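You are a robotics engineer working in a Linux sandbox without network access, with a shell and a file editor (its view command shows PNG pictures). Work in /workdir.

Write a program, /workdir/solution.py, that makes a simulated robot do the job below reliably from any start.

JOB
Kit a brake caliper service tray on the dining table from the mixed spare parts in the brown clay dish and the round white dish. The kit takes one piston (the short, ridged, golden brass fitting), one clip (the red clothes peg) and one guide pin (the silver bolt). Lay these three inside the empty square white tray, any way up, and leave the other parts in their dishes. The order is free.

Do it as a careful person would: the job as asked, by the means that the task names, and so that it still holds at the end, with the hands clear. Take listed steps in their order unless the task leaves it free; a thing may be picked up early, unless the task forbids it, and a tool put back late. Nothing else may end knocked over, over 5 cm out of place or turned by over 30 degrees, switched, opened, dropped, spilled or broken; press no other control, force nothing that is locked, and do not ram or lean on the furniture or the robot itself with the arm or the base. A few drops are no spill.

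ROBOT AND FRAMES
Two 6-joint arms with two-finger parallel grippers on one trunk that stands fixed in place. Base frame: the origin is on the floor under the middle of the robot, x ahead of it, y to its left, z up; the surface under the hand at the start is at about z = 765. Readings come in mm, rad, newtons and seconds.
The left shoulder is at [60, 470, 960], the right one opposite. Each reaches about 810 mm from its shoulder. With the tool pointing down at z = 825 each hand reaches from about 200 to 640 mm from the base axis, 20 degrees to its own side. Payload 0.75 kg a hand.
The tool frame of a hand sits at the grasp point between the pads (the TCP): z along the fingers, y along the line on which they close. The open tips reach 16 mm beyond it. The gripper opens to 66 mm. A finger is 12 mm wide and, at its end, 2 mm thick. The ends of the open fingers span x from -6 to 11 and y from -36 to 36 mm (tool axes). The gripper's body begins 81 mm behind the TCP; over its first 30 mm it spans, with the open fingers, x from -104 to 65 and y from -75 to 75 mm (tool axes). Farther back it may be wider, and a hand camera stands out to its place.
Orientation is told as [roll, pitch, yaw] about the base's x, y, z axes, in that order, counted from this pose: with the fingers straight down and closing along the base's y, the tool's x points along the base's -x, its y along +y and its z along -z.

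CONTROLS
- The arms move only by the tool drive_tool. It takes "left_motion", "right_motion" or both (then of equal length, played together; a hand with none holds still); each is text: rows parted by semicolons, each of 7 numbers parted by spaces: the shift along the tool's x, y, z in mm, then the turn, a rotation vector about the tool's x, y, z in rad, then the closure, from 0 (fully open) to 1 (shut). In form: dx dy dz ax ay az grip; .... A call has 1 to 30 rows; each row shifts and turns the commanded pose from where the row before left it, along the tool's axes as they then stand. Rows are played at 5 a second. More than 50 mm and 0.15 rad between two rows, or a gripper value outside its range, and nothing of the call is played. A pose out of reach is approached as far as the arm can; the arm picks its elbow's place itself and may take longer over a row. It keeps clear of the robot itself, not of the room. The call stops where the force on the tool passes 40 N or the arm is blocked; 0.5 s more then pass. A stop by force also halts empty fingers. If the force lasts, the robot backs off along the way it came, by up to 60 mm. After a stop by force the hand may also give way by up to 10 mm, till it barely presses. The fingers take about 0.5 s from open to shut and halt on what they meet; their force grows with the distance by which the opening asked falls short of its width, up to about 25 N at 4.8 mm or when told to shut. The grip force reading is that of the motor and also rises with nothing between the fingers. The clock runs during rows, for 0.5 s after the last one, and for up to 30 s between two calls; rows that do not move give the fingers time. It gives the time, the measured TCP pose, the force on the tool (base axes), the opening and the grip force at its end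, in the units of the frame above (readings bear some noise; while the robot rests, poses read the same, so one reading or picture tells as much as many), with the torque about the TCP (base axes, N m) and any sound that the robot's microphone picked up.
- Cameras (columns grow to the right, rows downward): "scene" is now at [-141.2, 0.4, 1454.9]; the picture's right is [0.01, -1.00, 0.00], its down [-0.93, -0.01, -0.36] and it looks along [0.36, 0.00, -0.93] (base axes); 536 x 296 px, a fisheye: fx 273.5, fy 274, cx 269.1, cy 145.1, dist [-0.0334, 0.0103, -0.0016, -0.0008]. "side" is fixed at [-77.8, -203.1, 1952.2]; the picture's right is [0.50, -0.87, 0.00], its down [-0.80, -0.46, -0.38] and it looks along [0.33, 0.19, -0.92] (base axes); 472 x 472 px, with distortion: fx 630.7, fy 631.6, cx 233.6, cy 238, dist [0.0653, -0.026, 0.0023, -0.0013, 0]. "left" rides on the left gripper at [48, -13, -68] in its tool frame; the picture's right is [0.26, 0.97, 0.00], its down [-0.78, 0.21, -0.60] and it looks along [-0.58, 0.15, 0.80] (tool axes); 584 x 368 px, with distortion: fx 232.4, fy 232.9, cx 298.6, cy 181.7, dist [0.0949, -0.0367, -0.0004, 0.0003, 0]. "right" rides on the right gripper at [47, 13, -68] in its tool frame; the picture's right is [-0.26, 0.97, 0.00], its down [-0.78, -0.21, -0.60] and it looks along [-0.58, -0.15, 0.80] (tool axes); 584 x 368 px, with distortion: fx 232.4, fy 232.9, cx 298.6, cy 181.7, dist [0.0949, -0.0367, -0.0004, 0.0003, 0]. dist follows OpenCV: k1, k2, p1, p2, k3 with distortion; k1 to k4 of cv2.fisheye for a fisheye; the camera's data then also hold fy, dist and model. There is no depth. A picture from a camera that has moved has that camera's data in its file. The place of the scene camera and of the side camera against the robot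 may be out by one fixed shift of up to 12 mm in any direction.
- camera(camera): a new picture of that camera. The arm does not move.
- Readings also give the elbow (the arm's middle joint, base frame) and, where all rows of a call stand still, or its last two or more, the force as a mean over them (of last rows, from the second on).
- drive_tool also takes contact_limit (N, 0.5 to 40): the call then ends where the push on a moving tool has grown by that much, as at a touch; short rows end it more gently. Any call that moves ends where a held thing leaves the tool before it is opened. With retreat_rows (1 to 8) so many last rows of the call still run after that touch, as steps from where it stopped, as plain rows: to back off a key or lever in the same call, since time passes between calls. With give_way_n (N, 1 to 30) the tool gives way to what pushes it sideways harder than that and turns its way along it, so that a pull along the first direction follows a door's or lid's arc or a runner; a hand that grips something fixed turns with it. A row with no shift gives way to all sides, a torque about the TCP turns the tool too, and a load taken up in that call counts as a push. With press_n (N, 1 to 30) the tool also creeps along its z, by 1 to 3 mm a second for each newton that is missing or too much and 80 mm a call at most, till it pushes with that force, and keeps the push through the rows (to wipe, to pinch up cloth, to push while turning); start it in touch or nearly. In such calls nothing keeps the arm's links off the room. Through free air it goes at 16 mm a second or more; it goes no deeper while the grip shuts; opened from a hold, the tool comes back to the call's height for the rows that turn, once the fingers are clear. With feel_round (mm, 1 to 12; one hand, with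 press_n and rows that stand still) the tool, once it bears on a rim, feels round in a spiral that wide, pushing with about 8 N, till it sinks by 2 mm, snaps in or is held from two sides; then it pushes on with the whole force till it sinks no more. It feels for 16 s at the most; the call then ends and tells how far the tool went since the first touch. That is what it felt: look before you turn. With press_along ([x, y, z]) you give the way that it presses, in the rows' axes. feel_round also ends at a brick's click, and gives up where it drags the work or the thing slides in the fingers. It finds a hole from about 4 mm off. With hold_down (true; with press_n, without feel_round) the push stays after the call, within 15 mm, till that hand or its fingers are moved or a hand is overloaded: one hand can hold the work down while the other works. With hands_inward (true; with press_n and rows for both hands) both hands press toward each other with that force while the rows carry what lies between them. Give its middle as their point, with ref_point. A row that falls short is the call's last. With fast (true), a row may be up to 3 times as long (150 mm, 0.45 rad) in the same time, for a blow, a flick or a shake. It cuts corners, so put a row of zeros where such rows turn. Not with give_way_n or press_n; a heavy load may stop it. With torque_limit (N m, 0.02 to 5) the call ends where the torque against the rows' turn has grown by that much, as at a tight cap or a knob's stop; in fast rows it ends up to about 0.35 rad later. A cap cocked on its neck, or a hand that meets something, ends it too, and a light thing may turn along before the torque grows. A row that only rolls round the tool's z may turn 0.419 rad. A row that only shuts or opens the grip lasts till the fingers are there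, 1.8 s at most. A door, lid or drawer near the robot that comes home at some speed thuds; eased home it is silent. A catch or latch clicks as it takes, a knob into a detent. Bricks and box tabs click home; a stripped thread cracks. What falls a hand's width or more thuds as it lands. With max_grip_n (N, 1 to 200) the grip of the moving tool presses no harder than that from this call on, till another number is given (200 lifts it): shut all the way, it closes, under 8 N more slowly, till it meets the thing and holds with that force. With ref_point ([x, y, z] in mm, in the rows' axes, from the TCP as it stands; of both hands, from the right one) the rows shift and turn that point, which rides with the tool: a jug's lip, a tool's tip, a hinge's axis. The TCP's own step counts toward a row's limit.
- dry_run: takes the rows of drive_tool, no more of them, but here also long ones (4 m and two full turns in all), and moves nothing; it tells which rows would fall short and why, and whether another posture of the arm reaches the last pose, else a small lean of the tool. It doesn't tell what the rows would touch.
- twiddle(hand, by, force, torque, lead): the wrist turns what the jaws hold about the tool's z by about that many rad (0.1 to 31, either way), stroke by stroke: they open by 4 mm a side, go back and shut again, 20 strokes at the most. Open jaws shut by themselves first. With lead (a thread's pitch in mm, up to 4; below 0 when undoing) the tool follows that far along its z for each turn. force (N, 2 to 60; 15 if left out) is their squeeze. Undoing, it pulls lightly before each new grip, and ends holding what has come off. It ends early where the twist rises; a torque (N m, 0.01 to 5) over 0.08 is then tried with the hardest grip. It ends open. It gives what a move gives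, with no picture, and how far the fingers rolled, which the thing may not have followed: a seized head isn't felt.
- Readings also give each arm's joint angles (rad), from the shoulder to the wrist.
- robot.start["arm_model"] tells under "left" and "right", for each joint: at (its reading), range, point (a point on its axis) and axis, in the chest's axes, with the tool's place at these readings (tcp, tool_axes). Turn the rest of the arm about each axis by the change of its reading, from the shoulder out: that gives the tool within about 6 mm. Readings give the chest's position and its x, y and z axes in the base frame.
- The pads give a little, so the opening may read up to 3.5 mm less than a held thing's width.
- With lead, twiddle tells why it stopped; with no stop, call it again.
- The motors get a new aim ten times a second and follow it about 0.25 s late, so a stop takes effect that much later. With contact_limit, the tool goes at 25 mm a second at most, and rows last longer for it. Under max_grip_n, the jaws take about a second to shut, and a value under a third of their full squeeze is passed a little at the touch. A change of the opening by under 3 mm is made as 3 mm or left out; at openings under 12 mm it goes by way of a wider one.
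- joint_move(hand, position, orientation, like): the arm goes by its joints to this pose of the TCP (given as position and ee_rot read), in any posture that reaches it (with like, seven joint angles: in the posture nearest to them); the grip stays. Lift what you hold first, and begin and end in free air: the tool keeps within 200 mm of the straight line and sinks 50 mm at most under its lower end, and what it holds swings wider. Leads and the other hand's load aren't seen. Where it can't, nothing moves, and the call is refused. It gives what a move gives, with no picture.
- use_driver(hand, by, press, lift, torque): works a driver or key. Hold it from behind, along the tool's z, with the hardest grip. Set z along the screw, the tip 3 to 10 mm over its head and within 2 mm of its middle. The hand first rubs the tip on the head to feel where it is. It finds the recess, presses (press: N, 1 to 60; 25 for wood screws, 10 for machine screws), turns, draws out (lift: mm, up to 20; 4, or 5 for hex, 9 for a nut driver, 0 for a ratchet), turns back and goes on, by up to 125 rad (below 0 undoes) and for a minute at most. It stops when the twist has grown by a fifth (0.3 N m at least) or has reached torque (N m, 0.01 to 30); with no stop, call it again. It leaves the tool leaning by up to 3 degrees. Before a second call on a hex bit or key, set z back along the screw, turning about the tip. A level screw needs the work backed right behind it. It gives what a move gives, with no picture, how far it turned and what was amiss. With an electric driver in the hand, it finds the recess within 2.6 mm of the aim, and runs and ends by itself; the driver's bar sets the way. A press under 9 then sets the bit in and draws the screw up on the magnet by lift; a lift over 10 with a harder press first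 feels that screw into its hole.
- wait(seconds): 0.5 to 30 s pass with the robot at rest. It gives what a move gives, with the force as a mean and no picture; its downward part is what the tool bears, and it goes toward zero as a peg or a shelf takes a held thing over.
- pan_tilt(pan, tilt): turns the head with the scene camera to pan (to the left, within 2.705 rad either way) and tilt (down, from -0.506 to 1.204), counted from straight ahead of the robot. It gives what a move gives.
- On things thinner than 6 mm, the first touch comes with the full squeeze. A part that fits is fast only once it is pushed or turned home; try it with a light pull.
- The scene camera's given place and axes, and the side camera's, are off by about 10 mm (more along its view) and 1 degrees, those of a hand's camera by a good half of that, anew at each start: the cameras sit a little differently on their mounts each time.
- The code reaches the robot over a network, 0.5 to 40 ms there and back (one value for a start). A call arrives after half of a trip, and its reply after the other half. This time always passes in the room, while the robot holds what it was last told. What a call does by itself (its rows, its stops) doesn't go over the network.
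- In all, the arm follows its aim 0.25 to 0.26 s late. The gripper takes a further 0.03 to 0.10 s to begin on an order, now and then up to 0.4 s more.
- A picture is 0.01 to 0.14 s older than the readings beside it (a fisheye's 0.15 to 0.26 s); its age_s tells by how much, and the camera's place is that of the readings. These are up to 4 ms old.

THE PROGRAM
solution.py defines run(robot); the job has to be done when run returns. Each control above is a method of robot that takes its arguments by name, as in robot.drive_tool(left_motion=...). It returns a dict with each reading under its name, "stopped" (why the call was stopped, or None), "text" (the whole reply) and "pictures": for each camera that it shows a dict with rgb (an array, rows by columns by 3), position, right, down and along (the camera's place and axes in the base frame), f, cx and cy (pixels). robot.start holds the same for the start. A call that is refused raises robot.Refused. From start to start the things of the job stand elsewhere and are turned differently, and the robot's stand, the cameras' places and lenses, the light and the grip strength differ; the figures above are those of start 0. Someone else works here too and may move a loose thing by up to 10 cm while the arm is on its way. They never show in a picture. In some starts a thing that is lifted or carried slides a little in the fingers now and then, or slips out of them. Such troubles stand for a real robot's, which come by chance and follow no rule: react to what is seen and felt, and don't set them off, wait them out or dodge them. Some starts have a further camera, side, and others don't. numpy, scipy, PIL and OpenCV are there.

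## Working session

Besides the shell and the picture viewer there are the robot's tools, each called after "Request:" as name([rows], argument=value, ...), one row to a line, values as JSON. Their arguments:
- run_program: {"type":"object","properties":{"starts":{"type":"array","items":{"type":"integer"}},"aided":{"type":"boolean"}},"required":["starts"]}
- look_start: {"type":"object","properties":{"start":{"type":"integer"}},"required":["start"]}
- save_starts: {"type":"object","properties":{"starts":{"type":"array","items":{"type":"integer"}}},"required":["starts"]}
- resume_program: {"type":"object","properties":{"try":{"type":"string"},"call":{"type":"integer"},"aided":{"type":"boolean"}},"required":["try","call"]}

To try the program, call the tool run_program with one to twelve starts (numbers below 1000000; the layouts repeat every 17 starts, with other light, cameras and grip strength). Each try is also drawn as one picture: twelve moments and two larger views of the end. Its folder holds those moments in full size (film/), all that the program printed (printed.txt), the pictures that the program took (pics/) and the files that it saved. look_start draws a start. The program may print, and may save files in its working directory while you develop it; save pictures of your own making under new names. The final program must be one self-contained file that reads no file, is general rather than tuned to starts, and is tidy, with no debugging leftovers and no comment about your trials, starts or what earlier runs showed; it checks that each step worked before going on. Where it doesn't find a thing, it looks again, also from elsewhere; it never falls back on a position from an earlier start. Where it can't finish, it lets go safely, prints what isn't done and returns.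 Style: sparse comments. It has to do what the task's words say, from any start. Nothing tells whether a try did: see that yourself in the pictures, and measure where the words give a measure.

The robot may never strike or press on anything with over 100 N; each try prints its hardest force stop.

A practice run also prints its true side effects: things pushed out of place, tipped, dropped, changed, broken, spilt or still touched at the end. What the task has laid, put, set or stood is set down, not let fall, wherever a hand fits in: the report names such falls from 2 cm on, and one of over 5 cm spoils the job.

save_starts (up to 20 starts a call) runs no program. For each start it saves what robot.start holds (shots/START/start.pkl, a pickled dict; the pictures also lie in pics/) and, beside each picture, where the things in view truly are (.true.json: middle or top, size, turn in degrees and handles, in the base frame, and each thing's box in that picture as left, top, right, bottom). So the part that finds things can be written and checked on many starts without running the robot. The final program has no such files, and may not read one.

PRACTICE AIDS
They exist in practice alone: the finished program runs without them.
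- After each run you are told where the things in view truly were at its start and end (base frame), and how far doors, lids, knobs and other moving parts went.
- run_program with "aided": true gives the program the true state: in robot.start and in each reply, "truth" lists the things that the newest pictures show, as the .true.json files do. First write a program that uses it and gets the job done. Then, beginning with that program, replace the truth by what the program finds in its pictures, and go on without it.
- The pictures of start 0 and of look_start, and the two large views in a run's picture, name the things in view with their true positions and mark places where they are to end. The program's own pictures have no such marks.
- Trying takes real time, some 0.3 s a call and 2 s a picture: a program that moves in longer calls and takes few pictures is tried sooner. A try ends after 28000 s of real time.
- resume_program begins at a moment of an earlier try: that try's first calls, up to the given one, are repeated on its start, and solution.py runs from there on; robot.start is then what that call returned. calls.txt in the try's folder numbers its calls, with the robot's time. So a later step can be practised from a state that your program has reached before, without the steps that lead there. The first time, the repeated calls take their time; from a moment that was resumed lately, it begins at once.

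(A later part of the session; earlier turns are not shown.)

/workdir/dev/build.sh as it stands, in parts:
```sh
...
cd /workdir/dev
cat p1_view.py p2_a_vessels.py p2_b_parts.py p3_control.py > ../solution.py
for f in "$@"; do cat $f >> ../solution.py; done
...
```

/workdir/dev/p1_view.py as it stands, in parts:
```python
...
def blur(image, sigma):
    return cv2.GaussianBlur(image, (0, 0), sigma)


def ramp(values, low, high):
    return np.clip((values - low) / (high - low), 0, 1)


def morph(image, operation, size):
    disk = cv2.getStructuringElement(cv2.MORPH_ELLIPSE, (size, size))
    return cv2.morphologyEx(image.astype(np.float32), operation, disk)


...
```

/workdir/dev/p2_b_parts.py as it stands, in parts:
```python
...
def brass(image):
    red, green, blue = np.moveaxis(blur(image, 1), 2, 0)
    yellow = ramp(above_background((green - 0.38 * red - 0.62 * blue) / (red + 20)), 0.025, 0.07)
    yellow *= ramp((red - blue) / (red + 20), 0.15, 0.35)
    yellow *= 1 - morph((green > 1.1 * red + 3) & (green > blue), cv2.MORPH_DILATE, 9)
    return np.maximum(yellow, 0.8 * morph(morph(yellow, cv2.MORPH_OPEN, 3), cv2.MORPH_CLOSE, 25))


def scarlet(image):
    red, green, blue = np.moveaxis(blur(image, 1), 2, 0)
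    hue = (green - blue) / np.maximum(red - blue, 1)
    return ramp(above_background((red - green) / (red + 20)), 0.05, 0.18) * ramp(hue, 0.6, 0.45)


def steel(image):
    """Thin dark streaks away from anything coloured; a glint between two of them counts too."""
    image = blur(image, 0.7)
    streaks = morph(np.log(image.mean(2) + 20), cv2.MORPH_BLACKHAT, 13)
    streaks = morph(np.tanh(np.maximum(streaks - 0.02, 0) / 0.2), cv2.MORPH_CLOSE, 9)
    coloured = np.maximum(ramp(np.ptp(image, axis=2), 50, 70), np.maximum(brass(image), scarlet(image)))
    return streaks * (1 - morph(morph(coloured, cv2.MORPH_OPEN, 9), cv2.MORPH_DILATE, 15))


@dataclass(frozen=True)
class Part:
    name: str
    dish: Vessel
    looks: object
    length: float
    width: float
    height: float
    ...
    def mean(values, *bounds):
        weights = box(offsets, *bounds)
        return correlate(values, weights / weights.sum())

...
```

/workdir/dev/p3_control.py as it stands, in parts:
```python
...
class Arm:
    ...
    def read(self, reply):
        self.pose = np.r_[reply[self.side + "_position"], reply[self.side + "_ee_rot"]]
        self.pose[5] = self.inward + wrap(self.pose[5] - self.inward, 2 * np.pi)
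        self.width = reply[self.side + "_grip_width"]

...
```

```bash
cd /workdir/dev; python - <<'E'
s=open('p2_b_parts.py').read()
a=s.index('def steel');b=s.index('@dataclass(frozen=True)')
s=s[:a]+'''def steel(image):
    """Thin dark streaks with fine detail, which shadows lack, away from anything coloured."""
    image = blur(image, 0.7)
    light = np.log(image.mean(2) + 20)

    def streaks(width, contrast, glint):
        dark = np.maximum(morph(light, cv2.MORPH_BLACKHAT, width) - 0.017, 0)
        return morph(np.tanh(dark / contrast), cv2.MORPH_CLOSE, glint)

    detail = morph(streaks(5, 0.06, 11), cv2.MORPH_DILATE, 3)
    coloured = np.max([ramp(np.ptp(image, axis=2), 50, 70), brass(image), scarlet(image)], axis=0)
    coloured = morph(morph(coloured, cv2.MORPH_OPEN, 9), cv2.MORPH_DILATE, 15)
    return streaks(13, 0.13, 9) * (0.2 + 0.8 * detail) * (1 - coloured)


'''+s[b:]
open('p2_b_parts.py','w').write(s)
E
cd ../runs; grep -vE "find_vessel|follow_tray|mounting|choose_arm|resting|100\) ->" 006_start102/notes.txt | cut -c1-150 | sed -n '9,200p'
```

```text
13 find_part( piston <410,192 0d s0.00 f770> 130) -> <377,168 -89d s0.96 f770> 
13 search( piston) -> <377,168 -89d s0.96 f771> 
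14     left 4 rows at [372.8 185.8 897.1   1.9  -2.6 -89. ] bias [-0.4 -1.7 -5.2] F [-2.3, 3.6, 3.5] w 66.0
15 find_part( piston <377,168 -89d s0.96 f771> 30) -> <380,175 -89d s0.94 f771> 
16     left 5 rows at [380.5 174.3 832.6   2.4  -3.  -89.1] bias [-1.8  2.6 -9.2] F [4.0, -3.1, 6.2] w 50.0
17 find_part( piston <380,175 -89d s0.94 f771> 22) -> <383,177 -88d s0.89 f771> 
17 approach( piston <377,168 -89d s0.96 f771> 40) -> (<383,177 -88d s0.89 f771> [382.8 175.  790.8   2.   -2.  -88.2]) 
18     left 2 rows at [381.9 173.7 823.4   2.3  -3.1 -88.2] bias [-0.9  3.9 -8. ] F [1.7, -2.8, 5.1] w 40.0
19     left 2 rows at [382.3 173.7 813.5   2.3  -3.1 -88.1] bias [-0.7  4.7 -8.1] F [3.6, -4.5, 5.0] w 40.0
20     left 2 rows at [383.3 174.6 803.6   2.3  -3.1 -88.2] bias [-1.4  4.7 -8.2] F [3.1, -3.6, 4.7] w 40.0
21     left 2 rows at [383.4 175.2 796.8   2.4  -3.1 -88.2] bias [-1.8  4.4 -8.2] F [4.1, -3.5, 5.8] w 40.0
22     left 1 rows at [383.9 174.7 794.9   2.6  -3.3 -88.2] bias [ -2.7   4.7 -10.3] F [4.8, -3.6, 7.6] w 39.7
23     left 1 rows at [383.7 174.9 790.2   2.6  -3.3 -88.2] bias [-3.3  4.7 -9.6] F [4.2, -3.9, 6.7] w 39.8
23 lower(left [382.8 175.  790.8   2.   -2.  -88.2]) -> -0.6 
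24     left 1 rows at [382.8 175.2 789.3   2.5  -3.3 -88.2] bias [-2.4  4.4 -8.7] F [4.6, -2.5, 6.2] w 21.0
24 pick( piston <377,168 -89d s0.96 f771> 0) -> . 
26     left 4 rows at [374.  183.1 822.4   0.5  -1.3 -88.1] bias [ 6.4 -3.5 12.6] F [-2.8, 2.8, -10.0] w 21.0
27     left 2 rows at [374.5 182.5 843.5   0.4  -1.3 -88.1] bias [ 5.9 -2.9 12.8] F [-2.2, 2.4, -9.2] w 21.0
28     left 14 rows at [397.9  -6.8 836.5  -0.1  -2.3 -95.9] bias [-0.6 -2.1 -3. ] F [-18.7, 26.1, -1.3] w 21.0
28 carry( [397.3  -8.9 790.8   0.   -2.  -96. ] .) -> None 
30     left 2 rows at [396.6  -8.4 826.4  -0.2  -1.9 -95.9] bias [ 0.2 -1.9 -2.9] F [-18.2, 25.7, 0.8] w 21.0
31     left 2 rows at [397.8 -10.9 819.8   0.1  -2.2 -95.9] bias [-0.5  0.2 -6.3] F [-4.4, 8.1, 3.4] w 21.0
32     left 2 rows at [398.3 -11.5 811.4   0.4  -2.6 -95.9] bias [-1.4  2.2 -7.9] F [5.3, -7.6, 4.1] w 21.0
33     left 2 rows at [397.4  -9.7 801.4   0.4  -2.5 -95.9] bias [-1.2  2.3 -7.9] F [1.1, -0.9, 4.3] w 21.0
34     left 1 rows at [397.   -9.8 797.5   0.5  -2.6 -95.9] bias [-0.9  3.  -8.6] F [5.0, -6.9, 5.2] w 21.0
35     left 1 rows at [396.9  -9.6 793.1   0.5  -2.6 -95.8] bias [-0.6  3.4 -8.2] F [4.9, -7.0, 6.3] w 21.0
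36     left 1 rows at [396.7  -8.9 790.1   0.4  -2.5 -95.8] bias [-0.1  3.2 -7.6] F [0.1, -1.6, 4.1] w 21.0
36 lower(left [397.3  -8.9 790.8   0.   -2.  -96. ]) -> -0.7 
37     left 1 rows at [396.8  -8.9 789.6   0.5  -2.5 -95.8] bias [-0.2  3.2 -7.1] F [6.5, -9.2, 4.7] w 33.0
38     left 3 rows at [391.   -0.8 791.3  -1.5  -0.3 -95.9] bias [ 5.6 -4.9 22.2] F [-2.8, 4.5, -8.3] w 33.0
39     left 3 rows at [391.9  -0.8 820.4  -1.5  -0.3 -95.9] bias [ 4.7 -4.9 22.4] F [-3.8, 4.5, -8.4] w 33.0
39 lay( piston .) -> None 
39 transfer( piston 0) -> None 
40     left 4 rows at [393.9  -3.5 866.9  -1.5  -0.4 -96. ] bias [ 2.7 -2.2 22.5] F [-4.8, 5.1, -8.9] w 33.0
40 clear_hand() -> None 
42     left 3 rows at [342.8  20.8 887.7  -0.7   1.2 -90. ] bias [-1.4 -1.  12.8] F [16.5, -24.0, -0.1] w 66.0
44     left 5 rows at [324.7  65.4 995.9  -0.9   1.3 -89.9] bias [ 0.2  0.6 14.6] F [-1.9, -0.1, -7.3] w 66.0
46 inspect_tray( (130 240)) -> None <360,-14 -6d s0.00 f770>{piston:<32,13 86d s0.88 f770>}
47     left 16 rows at [283.5 455.5 997.8  -0.2  -1.  -90.1] bias [-3.5  4.5  2.2] F [12.5, -1.6, 2.7] w 66.0
47 park(left) -> None 
49     right 13 rows at [ 325.5  -98.9 1012.7   -0.2   -0.1   90.1] bias [ 0.4  3.1 -2.2] F [-9.1, -14.1, -6.9] w 66.0
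51     right 5 rows at [343.7 -52.5 903.3   0.1   0.4  90.1] bias [-1.3  2.9 -2.8] F [-9.5, -14.5, -0.5] w 66.0
53 inspect_tray( (240 130)) -> None <368,-27 -6d s0.00 f770>{piston:<28,14 87d s0.84 f770>}
54     right 9 rows at [ 347.9 -279.3  965.5    0.4    0.3   90.1] bias [-3.  -0.7  5. ] F [10.6, 7.4, -0.8] w 66.0
55 find_part( guide pin <372,-215 0d s0.00 f770> 130) -> <404,-237 -86d s0.74 f770> 
55 search( guide pin) -> <404,-237 -86d s0.74 f771> 
56     right 4 rows at [ 398.  -251.1  896.1   -1.8   -0.2   94.3] bias [ 3.1  1.1 -3.7] F [-10.9, -6.6, 0.0] w 66.0
57 find_part( guide pin <404,-237 -86d s0.74 f771> 30) -> <407,-235 -80d s0.62 f771> 
58     right 5 rows at [ 412.  -237.8  831.4   -2.5   -0.3   99.3] bias [-2.1  0.8 -6.6] F [-2.3, -1.6, 5.1] w 42.0
59 find_part( guide pin <407,-235 -80d s0.62 f771> 22) -> <407,-229 -84d s0.73 f771> 
59 approach( guide pin <404,-237 -86d s0.74 f771> 32) -> (<407,-229 -84d s0.73 f771> [ 406.4 -226.7  789.2   -2.     0.    96.4]) 
60     right 2 rows at [ 404.6 -226.3  821.6   -2.1   -0.3   96.5] bias [-0.3  0.4 -4.8] F [-8.6, -6.1, 3.2] w 32.0
61     right 2 rows at [ 405.8 -225.3  812.3   -2.2   -0.4   96.5] bias [-0.2 -0.9 -5.5] F [-5.6, -3.3, 4.7] w 32.0
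62     right 2 rows at [ 407.7 -224.2  803.5   -2.5   -0.6   96.5] bias [-1.7 -3.  -6.7] F [-0.4, 0.2, 5.0] w 32.0
63     right 2 rows at [ 407.  -225.7  794.9   -2.6   -0.7   96.4] bias [-2.  -3.2 -6.4] F [1.4, 1.4, 6.3] w 32.0
64     right 1 rows at [ 407.1 -225.4  790.7   -2.6   -0.6   96.4] bias [-2.5 -4.2 -6.2] F [1.5, 1.7, 5.0] w 32.0
65     right 1 rows at [ 407.4 -225.7  789.5   -2.8   -0.8   96.5] bias [-3.3 -4.8 -6.4] F [5.5, 5.4, 7.9] w 31.8
65 lower(right [ 406.4 -226.7  789.2   -2.     0.    96.4]) -> 0.3 
66     right 1 rows at [ 407.4 -225.9  789.3   -2.7   -0.7   96.5] bias [-3.3 -4.6 -6.2] F [-2.1, -0.5, 5.9] w 13.0
66 pick( guide pin <404,-237 -86d s0.74 f771> 0) -> . 
68     right 3 rows at [ 399.8 -232.1  803.2   -0.5    0.6   96.6] bias [ 4.3  1.6 11.9] F [-1.3, -1.5, -8.7] w 13.0
69     right 2 rows at [ 400.  -232.6  820.9   -0.5    0.6   96.6] bias [ 4.1  2.1 12.3] F [-1.3, 2.1, -9.3] w 13.0
70     right 14 rows at [352.5 -35.4 834.9  -0.7  -0.1  84.3] bias [-2.5  1.8 -2.3] F [-9.3, -15.9, 0.0] w 13.0
70 carry( [350.  -33.6 790.3   0.    0.   84. ] .) -> None 
72     right 2 rows at [352.  -33.2 827.7  -0.7  -0.1  84.3] bias [-3.7  0.9 -5.1] F [-3.7, -6.1, 3.8] w 13.0
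73     right 2 rows at [350.4 -32.  819.7  -0.6  -0.2  84.2] bias [-3.5 -0.5 -7.1] F [1.8, 2.1, 4.4] w 13.0
74     right 2 rows at [349.8 -32.8 809.3  -0.6  -0.2  84.2] bias [-3.1 -0.8 -6.7] F [1.8, 2.9, 4.1] w 13.0
75     right 2 rows at [349.5 -33.  798.4  -0.6  -0.2  84.3] bias [-2.7 -1.2 -5.8] F [1.3, 2.4, 4.7] w 13.0
76     right 1 rows at [349.1 -33.8 795.   -0.6  -0.2  84.3] bias [-1.9 -0.8 -6.4] F [1.5, 3.1, 5.0] w 13.0
77     right 1 rows at [349.  -33.8 790.3  -0.5   0.   84.3] bias [-1.1 -0.6 -5.7] F [-1.2, -2.2, 5.2] w 13.0
77 lower(right [350.  -33.6 790.3   0.    0.   84. ]) -> 0.0 
78     right 1 rows at [350.  -33.8 788.5  -0.7  -0.4  84.3] bias [-2.1 -0.6 -3.9] F [2.6, 5.3, 4.3] w 25.0
79     right 3 rows at [345.2 -40.7 797.3   0.4   1.7  84.3] bias [ 2.7  6.3 18.3] F [0.3, 0.1, -8.3] w 25.0
80     right 2 rows at [345.8 -40.2 819.2   0.5   2.   84.2] bias [ 2.1  5.8 18.6] F [-1.5, -1.3, -7.8] w 25.0
80 lay( guide pin .) -> None 
80 transfer( guide pin 0) -> None 
81     right 4 rows at [347.3 -38.1 867.5   0.5   2.   84.2] bias [ 0.6  3.7 18.1] F [-0.3, -1.2, -7.2] w 25.0
81 clear_hand() -> None 
83     right 2 rows at [350.1 -62.6 887.7   0.6   1.5  89.8] bias [ 0.5 -0.2 12.8] F [12.5, 17.2, -1.1] w 65.5
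85     right 5 rows at [ 334.8 -109.7  998.8    0.6    1.5   89.9] bias [-0.7  0.7 11.7] F [-0.2, 0.3, -7.3] w 65.5
87 inspect_tray( (130 240)) -> None <362,-24 -6d s0.00 f770>{piston:<31,12 87d s0.85 f770> guide pin:<-17,-13 82d s0.81 f770>}
88     right 7 rows at [ 343.4 -308.3  965.7    0.6    0.4   90. ] bias [1.5 0.8 4.8] F [10.9, 6.9, 1.2] w 65.5
89 find_part( clip <372,-242 0d s0.00 f770> 130) -> <337,-242 -89d s0.96 f770> 
89 search( clip) -> <337,-242 -89d s0.96 f771> 
90     right 4 rows at [ 334.4 -254.4  899.6   -2.6   -0.5   91.2] bias [-1.   0.5 -7.2] F [1.2, 0.9, 5.7] w 65.5
91 find_part( clip <337,-242 -89d s0.96 f771> 30) -> <340,-232 -88d s0.96 f771> 
92     right 6 rows at [ 339.6 -234.5  826.3   -2.4   -0.5   92.2] bias [-1.1 -0.2 -5. ] F [-0.2, -1.4, 4.9] w 39.5
93 find_part( clip <340,-232 -88d s0.96 f771> 22) -> <340,-226 -87d s0.89 f771> 
93 approach( clip <337,-242 -89d s0.96 f771> 30) -> (<340,-226 -87d s0.89 f771> [ 339.2 -223.7  789.5   -2.     0.    92.6]) 
94     right 2 rows at [ 337.3 -225.8  816.8   -2.2    0.    92.7] bias [ 0.8  1.8 -3.5] F [-7.1, -8.3, 3.4] w 30.5
95     right 2 rows at [ 338.1 -223.8  806.5   -2.2    0.    92.7] bias [ 1.3  1.3 -3.2] F [-7.4, -6.7, 4.3] w 30.5
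96     right 2 rows at [ 338.7 -223.   797.7   -2.2    0.    92.7] bias [ 1.4  0.5 -4.4] F [-7.8, -5.9, 4.7] w 30.5
97     right 1 rows at [ 339.2 -222.1  793.9   -2.3   -0.1   92.8] bias [ 1.2 -0.9 -4.6] F [-5.9, -4.3, 4.8] w 30.5
98     right 1 rows at [ 340.6 -222.8  790.3   -2.4   -0.2   92.6] bias [-0.2 -1.4 -5. ] F [-3.7, -2.4, 4.4] w 30.5
98 lower(right [ 339.2 -223.7  789.5   -2.     0.    92.6]) -> 0.8 
99     right 1 rows at [ 340.8 -222.7  790.2   -2.4   -0.2   92.6] bias [-0.4 -1.5 -4.9] F [-3.2, -1.6, 5.1] w 10.4
99 pick( clip <337,-242 -89d s0.96 f771> 0) -> . 
101     right 3 rows at [ 336.9 -227.   807.8   -1.1    0.9   92.7] bias [3.5 2.8 9.3] F [-2.1, 0.1, -8.5] w 10.4
102     right 2 rows at [ 337.  -227.3  822.2   -1.1    0.9   92.7] bias [3.4 3.1 9.1] F [-1.3, 0.0, -8.7] w 10.4
103     right 13 rows at [312.6 -33.6 832.9  -0.5  -0.1  84.3] bias [-1.6  3.5 -2.8] F [-8.0, -15.0, 0.2] w 10.4
103 carry( [311.  -30.1 791.    0.    0.   84. ] .) -> None 
105     right 2 rows at [310.8 -32.1 822.9  -0.4   0.4  84.1] bias [-0.9  4.5 -2.8] F [-7.8, -13.9, 1.6] w 10.4
106     right 2 rows at [311.5 -29.8 813.   -0.5   0.2  84.2] bias [-1.4  3.6 -2.9] F [-4.6, -9.1, 3.6] w 10.4
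107     right 2 rows at [312.4 -27.3 804.7  -0.7  -0.2  84.2] bias [-2.6  0.9 -4.6] F [1.1, -0.1, 4.5] w 10.4
108     right 2 rows at [311.6 -28.2 798.   -0.7  -0.3  84.2] bias [-2.8 -0.1 -5.7] F [2.7, 3.5, 5.6] w 10.4
109     right 1 rows at [310.8 -29.3 793.9  -0.7  -0.3  84.2] bias [-2.4 -0.3 -5.6] F [1.7, 3.1, 4.8] w 10.4
110     right 1 rows at [310.8 -29.1 791.6  -0.7  -0.3  84.2] bias [-2.2 -1.  -6.2] F [1.7, 3.3, 5.0] w 10.4
110 lower(right [311.  -30.1 791.    0.    0.   84. ]) -> 0.6 
111     right 1 rows at [310.5 -29.3 790.9  -0.5  -0.3  84.1] bias [-1.9 -0.8 -5.5] F [-0.4, -1.5, 4.4] w 22.4
112     right 3 rows at [306.5 -36.6 799.5   0.4   2.   84.1] bias [ 2.1  6.5 16.9] F [-0.9, -0.8, -7.2] w 22.4
113     right 2 rows at [306.7 -36.5 821.5   0.5   2.1  84.1] bias [ 1.9  6.4 17.3] F [-0.3, -0.5, -8.1] w 22.4
113 lay( clip .) -> None 
113 transfer( clip 0) -> None 
114     right 4 rows at [307.2 -35.4 866.5   0.4   2.   84.1] bias [ 1.4  5.3 17.8] F [0.7, -0.1, -7.5] w 22.4
114 clear_hand() -> None 
116     right 2 rows at [342.5 -59.1 885.9   0.3   1.3  89.7] bias [ 2.1 -0.2 14.6] F [8.4, 12.3, -3.3] w 66.0
118     right 5 rows at [ 326.2 -105.9  997.1    0.4    1.5   89.8] bias [ 1.9  0.4 13.4] F [0.0, -0.2, -7.9] w 66.0
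120 inspect_tray( (130 240)) -> None <363,-23 -6d s0.00 f770>{piston:<30,12 87d s0.86 f770> guide pin:<-18,-13 82d s0.82 f770> clip:<-56,-14 83d s0.98
120 clear_hand() -> None 
121     right 14 rows at [ 281.5 -459.2  999.     0.    -0.5   90.2] bias [-1.5 -0.8  1. ] F [10.1, 0.5, 1.3] w 66.0
121 park(right) -> None 
```

```bash
cd /workdir/dev; cat build.sh; cat debug_tail.py; cat p1_view.py
```

```text
#!/bin/sh
cd /workdir/dev
cat p1_view.py p2_a_vessels.py p2_b_parts.py p3_control.py > ../solution.py
for f in "$@"; do cat $f >> ../solution.py; done
python -c "import sys;sys.dont_write_bytecode=True;sys.path.insert(0,'/workdir');import solution"


import pickle as _pk
_LOG=[];_N=[]
np.set_printoptions(suppress=True,precision=1,linewidth=200)
def _f(x):
    if isinstance(x,Sighting): return f"<{x.xy[0]:.0f},{x.xy[1]:.0f} {np.degrees(x.turn):.0f}d s{x.score:.2f} f{x.floor:.0f}>"
    if isinstance(x,(Part,Vessel)): return x.name
    if isinstance(x,Arm): return x.side
    if isinstance(x,(View,Job)): return ''
    if isinstance(x,np.ndarray): return str(np.r_[x[:3],np.degrees(x[3:])]) if x.shape==(6,) else str(x) if x.size<6 else '.'
    if isinstance(x,(tuple,list)): return '('+' '.join(_f(y) for y in x)+')'
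    if isinstance(x,dict): return '{'+' '.join(_f(k)+':'+_f(v) for k,v in x.items())+'}'
    if isinstance(x,float): return f"{x:.1f}"
    return str(x)[:40]
def _wrap(o,n,after=None):
    f=o[n] if isinstance(o,dict) else getattr(o,n)
    def g(*a,**k):
        try: r=f(*a,**k)
        except Setback as e:
            if not hasattr(e,'said'): e.said=1;print('SETBACK',len(_LOG),n,str(e)[:200])
            _N.append(f"{len(_LOG)} {n}{_f(a)} !! {e}");raise
        _N.append(f"{len(_LOG)} {n}{_f(a[:4])} -> {_f(r)} {after(*a) if after else ''}");return r
    if isinstance(o,dict): o[n]=g
    else: setattr(o,n,g)
for _n in('find_vessel','find_part','mounting_error','resting_level'): _wrap(globals(),_n)
for _n in('transfer','pick','lay','carry','approach','search','choose_arm','follow_tray','clear_hand'): _wrap(Job,_n)
_wrap(Job,'inspect_tray',lambda s,*a:_f(s.tray)+_f(s.in_tray))
for _n in('lower','park'): _wrap(Arm,_n)
_play=Arm.play
def _p(s,path):
    try: _play(s,path)
    finally: _N.append(f"{len(_LOG)}     {s.side} {len(path)-1} rows at {_f(s.pose)} bias {(s.aim-s.pose)[:3]} F {s.robot.last[s.side+'_force']} w {s.width}")
Arm.play=_p
class _Spy:
    def __init__(s,robot): s.r=robot;s.start=robot.start;s.Refused=robot.Refused;s.last=robot.start
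    def __getattr__(s,n):
        def f(**k):
            r=getattr(s.r,n)(**k)
            if 'left_position' in r: s.last=r
            _LOG.append(dict(call=n,args=k,reply=r,tag='',truth={},state={a:b for a,b in s.last.items() if a not in('pictures','text')}))
            for l in r.get('text','').split('\n'):
                if 'sound' in l or 'heard' in l or 'short' in l: print('NOTE',len(_LOG),l[:150])
            return r
        return f
_run=run
def run(robot):
    robot=_Spy(robot)
    try: _run(robot)
    finally:
        _pk.dump((robot.start,_LOG),open('log.pkl','wb'));open('notes.txt','w').write('\n'.join(_N)+'\n')
"""Kit the service tray: brass piston, red clip and silver guide pin from the two dishes."""
from dataclasses import dataclass

import cv2
import numpy as np
from scipy import ndimage
from scipy.spatial.transform import Rotation

# Lengths are in mm. A pose is [x, y, z, roll, pitch, yaw] of the TCP in the base frame.
TABLE = 766.0
FLOOR = TABLE + 4.5
DOWN = np.diag([-1.0, 1.0, -1.0])
OPEN = 66.0
TIP = np.array([2.7, 0.0, 16.0])


def tool_axes(pose):
    return Rotation.from_euler("xyz", pose[..., 3:]).as_matrix() @ DOWN


def unit(angle):
    return np.array([np.cos(angle), np.sin(angle)])


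def wrap(angle, period):
    return (angle + period / 2) % period - period / 2


def distance(a, b):
    return float(np.linalg.norm(a[:2] - b[:2]))


def blur(image, sigma):
    return cv2.GaussianBlur(image, (0, 0), sigma)


def ramp(values, low, high):
    return np.clip((values - low) / (high - low), 0, 1)


def morph(image, operation, size):
    disk = cv2.getStructuringElement(cv2.MORPH_ELLIPSE, (size, size))
    return cv2.morphologyEx(image.astype(np.float32), operation, disk)


def correlate(image, kernel):
    return cv2.filter2D(image.astype(np.float32), -1, kernel.astype(np.float32),
                        borderType=cv2.BORDER_CONSTANT)


class Setback(Exception):
    """A step did not work."""


@dataclass
class Sighting:
    xy: np.ndarray
    turn: float
    score: float = 0.0
    floor: float = FLOOR


class View:
    """One picture with its camera; for a hand camera, also where the hand stood."""

    def __init__(self, picture, pose=None, opening=OPEN):
        self.rgb = np.ascontiguousarray(picture["rgb"])
        self.given_place = np.array(picture["position"], float)
        self.place = self.given_place
        self.axes = np.array([picture["right"], picture["down"], picture["along"]], float).T
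        self.focal = np.array([picture["f"], picture.get("fy", picture["f"])])
        self.middle = np.array([picture["cx"], picture["cy"]])
        self.dist = np.r_[picture.get("dist", []), np.zeros(5)]
        self.fisheye = picture.get("model") == "fisheye"
        self.pose, self.opening = pose, opening
        self.clear = np.ones(self.rgb.shape[:2], np.uint8)

    def project(self, points):
        q = (points - self.place) @ self.axes
        xy = q[..., :2] / np.maximum(q[..., 2:], 1.0)
        r = np.linalg.norm(xy, axis=-1, keepdims=True) + 1e-9
        k = self.dist
        if self.fisheye:
            t = np.arctan(r)
            scale = t * (1 + k[0] * t**2 + k[1] * t**4 + k[2] * t**6 + k[3] * t**8) / r
        else:
            r = np.minimum(r, 1.6)
            scale = 1 + k[0] * r**2 + k[1] * r**4 + k[4] * r**6
        return xy * scale * self.focal + self.middle

    def project_tool(self, points):
        return self.project(self.pose[:3] + points @ tool_axes(self.pose).T)

    def remount(self, offset):
        """Shift a hand camera by its mounting error and mask out the fingers."""
        self.place = self.given_place + tool_axes(self.pose) @ offset
        self.clear[:] = 1
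        wedge = np.array([[-6, -1, 1], [6, -1, 1], [6, 3, 1], [-26, 3, -60], [15, 18, -38],
                          [17, 42, -42], [20, 60, -60]], float)
        for side in (-1, 1):
            corners = self.project_tool((wedge + TIP + [0, self.opening / 2, 0]) * [1, side, 1])
            hull = cv2.convexHull(np.clip(corners, -3000, 3000).astype(np.int32))
            cv2.fillConvexPoly(self.clear, hull, 0)
        self.clear[int(0.8 * len(self.clear)):] = 0

    def plan(self, grid, z):
        """The picture as seen from straight above on the level z, and where that is valid."""
        uv = self.project(grid.points(z)).astype(np.float32)
        image = cv2.remap(self.rgb, uv, None, cv2.INTER_LINEAR, borderMode=cv2.BORDER_REPLICATE)
        return image.astype(np.float32), cv2.remap(self.clear, uv, None, cv2.INTER_NEAREST) > 0


class Grid:
    """A patch of the table; rows run along x and columns along y."""

    def __init__(self, middle, half, cell):
        self.cell = cell
        count = np.ceil(np.broadcast_to(half, 2) / cell).astype(int)
        self.origin = np.asarray(middle[:2], float) - count * cell
        self.shape = tuple(2 * count + 1)

    def xy(self, index):
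        return self.origin + np.asarray(index) * self.cell

    def points(self, z):
        xy = self.xy(np.moveaxis(np.indices(self.shape), 0, -1))
        return np.dstack([xy, np.full(self.shape, z)])


def finger_outline(opening):
    """Short pieces (start, end, side) of the fingers' silhouettes in the tool frame."""
    corners = np.array([[-18.7, 3.6, -40], [-4.9, 0, 0], [4.9, 0, 0], [4.9, 2.3, 0],
                        [11.2, 14.5, -30]]) + TIP + [0, opening / 2, 0]
    lines = [np.linspace(corners[i], corners[i + 1], n) for i, n in ((0, 14), (1, 8), (3, 14))]
    starts = np.concatenate([line[:-1] for line in lines])
    ends = np.concatenate([line[1:] for line in lines])
    mirror = [1, -1, 1]
    return np.r_[starts, starts * mirror], np.r_[ends, ends * mirror], np.repeat([1, -1], len(ends))


def mounting_error(views):
    """The hand camera's shift (tool axes) that lays the modelled fingers on the seen ones."""
    offset = np.zeros(3)
    for step, count, gap in ((2.0, 9, 4.0), (1.0, 3, 2.0), (0.3, 3, 1.2)):
        trials = offset + step * (np.indices([2 * count + 1] * 3).reshape(3, -1).T - count)
        score = 0
        for view in views:
            light = blur(np.log(view.rgb.max(2).astype(np.float32) + 25), 1.2)
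            shifts = (trials - (view.place - view.given_place) @ tool_axes(view.pose))[:, None]
            starts, ends, side = finger_outline(view.opening)
            a, b = view.project_tool(starts - shifts), view.project_tool(ends - shifts)
            outward = (b - a)[..., ::-1] * [1, -1] * side[:, None]
            outward *= gap / np.linalg.norm(outward, axis=-1, keepdims=True)
            outside, inside = (cv2.remap(light, ((a + b) / 2 + s * outward).astype(np.float32), None,
                                         cv2.INTER_LINEAR, borderMode=cv2.BORDER_REPLICATE)
                               for s in (1, -1))
            score = score + np.tanh((outside - inside) * gap / 2).mean(1)
        offset = trials[np.argmax(score)]
    return offset
```

```bash
cd /workdir/dev; cat p2_a_vessels.py p2_b_parts.py
```

```text
@dataclass(frozen=True)
class Vessel:
    name: str
    half: float
    corner: float
    rim: float
    slope: float
    shade: float
    white: bool
    least_score: float

    def outside(self, offsets, turn):
        """Signed distance from the rim."""
        local = np.stack([offsets @ unit(turn), offsets @ unit(turn + np.pi / 2)], -1)
        q = np.abs(local) - (self.half - self.corner)
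        return np.linalg.norm(np.maximum(q, 0), axis=-1) + np.minimum(q.max(-1), 0) - self.corner

    def level(self, offsets, turn):
        return np.interp(self.outside(offsets, turn), [-self.slope, -5, -1, 0],
                         [FLOOR, self.rim, self.rim, TABLE])


TRAY = Vessel("tray", 95, 30, TABLE + 19, 14, 30, True, 0.55)
CLAY_DISH = Vessel("clay dish", 81, 81, TABLE + 42, 28, 14, False, 0.3)
WHITE_DISH = Vessel("white dish", 87, 87, TABLE + 20, 30, 14, True, 0.42)


def edge_field(image):
    """Edge directions as complex numbers of doubled angle; clear edges have length 1."""
    along_x, along_y = np.gradient(blur(np.log(image + 20), 0.7), axis=(0, 1))
    doubled = ((along_x + 1j * along_y) ** 2).mean(2)
    energy = blur(np.abs(doubled), 0.8)
    return (blur(doubled.real, 0.8) + 1j * blur(doubled.imag, 0.8)) / (energy + 0.02**2)


def vessel_scores(view, vessel, grid, turns):
    """How well edges follow the rim and the colour within it fits, by turn and place."""
    image, valid = view.plan(grid, vessel.rim)
    valid = ndimage.binary_erosion(valid, iterations=2)
    edges = edge_field(image) * valid
    red, green, blue = np.moveaxis(np.log(blur(image, 1) + 8), 2, 0)
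    if vessel.white:
        wrong = np.maximum(ramp(np.maximum(red, green) - blue, 0.17, 0.32), image.max(2) < 75)
    else:
        wrong = ramp(red - green, 0.55, 0.3)
    tint = np.clip(red - green, -0.03, 0.15)
    offsets = Grid([0, 0], 1.5 * vessel.half, grid.cell).points(0)[..., :2]

    def mean(values, weights):
        weights = weights / weights.sum()
        return correlate(values * valid, weights) / np.maximum(correlate(valid, weights), 0.1)

    scores = []
    for turn in turns:
        outside = vessel.outside(offsets, turn)
        rim = np.exp(-0.5 * ((outside + 3) / 3.5) ** 2)
        rim /= rim.sum()
        normal = np.exp(2j * np.arctan2(*np.gradient(outside)[::-1]))
        match = correlate(edges.real, rim * normal.real) + correlate(edges.imag, rim * normal.imag)
        score = match / np.maximum(correlate(valid, rim), 0.7) - 0.6 * mean(wrong, outside < -8)
        if vessel.white:
            score += 2.5 * (mean(tint, np.abs(outside - 8) < 7) - mean(tint, np.abs(outside + 8) < 7))
        scores.append(score)
    return np.array(scores)


def find_vessel(view, vessel, middle, half, taken=()):
    grid = Grid(middle, np.add(half, 1.3 * vessel.half), 2.5)
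    places = grid.points(0)[..., :2]
    turns = np.radians(np.arange(-45, 45, 3)) if vessel.corner < vessel.half else [0.0]
    scores = vessel_scores(view, vessel, grid, turns)
    scores[:, np.any(np.abs(places - middle) > half, axis=2)] = -1
    for other in taken:
        scores[:, np.linalg.norm(places - other.xy, axis=2) < 130] = -1
    turn, *index = np.unravel_index(np.argmax(scores), scores.shape)
    return Sighting(grid.xy(index), turns[turn], scores.max())


def above_background(values):
    background = ndimage.median_filter(values[::4, ::4], 15)
    return values - cv2.resize(background, values.shape[::-1])


def brass(image):
    red, green, blue = np.moveaxis(blur(image, 1), 2, 0)
    yellow = ramp(above_background((green - 0.38 * red - 0.62 * blue) / (red + 20)), 0.025, 0.07)
    yellow *= ramp((red - blue) / (red + 20), 0.15, 0.35)
    yellow *= 1 - morph((green > 1.1 * red + 3) & (green > blue), cv2.MORPH_DILATE, 9)
    return np.maximum(yellow, 0.8 * morph(morph(yellow, cv2.MORPH_OPEN, 3), cv2.MORPH_CLOSE, 25))


def scarlet(image):
    red, green, blue = np.moveaxis(blur(image, 1), 2, 0)
    hue = (green - blue) / np.maximum(red - blue, 1)
    return ramp(above_background((red - green) / (red + 20)), 0.05, 0.18) * ramp(hue, 0.6, 0.45)


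def steel(image):
    """Thin dark streaks with fine detail, which shadows lack, away from anything coloured."""
    image = blur(image, 0.7)
    light = np.log(image.mean(2) + 20)

    def streaks(width, contrast, glint):
        dark = np.maximum(morph(light, cv2.MORPH_BLACKHAT, width) - 0.017, 0)
        return morph(np.tanh(dark / contrast), cv2.MORPH_CLOSE, glint)

    detail = morph(streaks(5, 0.06, 11), cv2.MORPH_DILATE, 3)
    coloured = np.max([ramp(np.ptp(image, axis=2), 50, 70), brass(image), scarlet(image)], axis=0)
    coloured = morph(morph(coloured, cv2.MORPH_OPEN, 9), cv2.MORPH_DILATE, 15)
    return streaks(13, 0.13, 9) * (0.2 + 0.8 * detail) * (1 - coloured)


@dataclass(frozen=True)
class Part:
    name: str
    dish: Vessel
    looks: object
    length: float
    width: float
    height: float
    seen_width: float
    grip_range: tuple
    row: float


PARTS = (Part("piston", CLAY_DISH, brass, 48, 22, 22, 14, (16, 27), 40),
         Part("guide pin", WHITE_DISH, steel, 44, 14, 14, 7, (6, 15.5), 0),
         Part("clip", WHITE_DISH, scarlet, 72, 12, 16, 11, (6, 21), -40))


def box(offsets, turn, start, end, near, far):
    along, across = offsets @ unit(turn), offsets @ unit(turn + np.pi / 2)
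    return (ramp(np.minimum(along - start, end - along), -1.5, 1.5)
            * ramp(np.minimum(across - near, far - across), -1.5, 1.5))


def bar_scores(evidence, valid, part, turns):
    """How well a bar of the part's size is filled, and its surroundings are not; 2 mm cells."""
    around = np.where(valid, evidence, 0.3)[::2, ::2]
    spread = morph(around, cv2.MORPH_DILATE, 5)
    half, wide = part.length / 2, part.seen_width / 2
    offsets = Grid([0, 0], half + 24, 2).points(0)[..., :2]
    cuts = np.linspace(-half, half, 4)

    def mean(values, *bounds):
        weights = box(offsets, *bounds)
        return correlate(values, weights / weights.sum())

    scores = []
    for turn in turns:
        thirds = [mean(evidence[::2, ::2], turn, a, b, -wide, wide) for a, b in zip(cuts, cuts[1:])]
        score = (np.mean(thirds, 0) + np.min(thirds, 0)) / 2
        for way in (turn, turn + np.pi):
            score -= 0.6 * mean(around, way, -half, half, wide + 4, wide + 11)
            score -= 0.4 * mean(spread, way, half + 10, half + 20, -wide, wide)
        scores.append(score)
    return np.array(scores)


def rim_doubt(places, turn, vessels):
    """Rims cast thin shadows along themselves that resemble a steel part."""
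    doubt = 0
    for vessel, seen in vessels.items():
        a, b = (vessel.outside(places + way * unit(turn) - seen.xy, seen.turn) for way in (-1, 1))
        doubt = np.maximum(doubt, (a > -vessel.shade) * (a < 28) * (1 - (a - b) ** 2 / 4))
    return 0.35 * doubt


def find_part(view, part, near, radius, vessels):
    """The best match for the part within radius of a sighting, centred on its own patch."""
    grid = Grid(near.xy, radius + 70, 1.0)
    image, valid = view.plan(grid, near.floor + 0.6 * part.height)
    evidence = part.looks(image) * valid
    places = grid.points(0)[..., :2]
    turns = np.radians(np.arange(0, 180, 7.5))
    scores = bar_scores(evidence, valid, part, turns)
    if part.looks is steel:
        for layer, turn in zip(scores, turns):
            layer -= rim_doubt(places[::2, ::2], turn, vessels)
    scores[:, np.linalg.norm(places[::2, ::2] - near.xy, axis=2) > radius] = -1
    turn, row, column = np.unravel_index(np.argmax(scores), scores.shape)
    xy, turn = places[2 * row, 2 * column], turns[turn]
    long, wide = part.length / 2 + 8, part.seen_width / 2 + 6
    for _ in range(3):
        weights = evidence * box(places - xy, turn, -long, long, -wide, wide) + 1e-12
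        xy = np.tensordot(weights, places) / weights.sum()
        turn = np.angle(np.sum(weights * ((places - xy) @ [1, 1j]) ** 2)) / 2
    return Sighting(xy, turn, scores.max(), near.floor)


def resting_level(part, seen, vessels):
    """The level of the part's underside at its middle, as it bridges floors, slopes and rims."""
    spans = np.linspace(1, part.length / 2, 10)
    places = seen.xy + np.multiply.outer([-spans, spans], unit(seen.turn))
    ground = np.full(places.shape[:2], TABLE)
    for vessel, at in vessels.items():
        ground = np.maximum(ground, vessel.level(places - at.xy, at.turn))
    return np.max((np.outer(ground[0], spans) + np.outer(spans, ground[1])) / np.add.outer(spans, spans))
```

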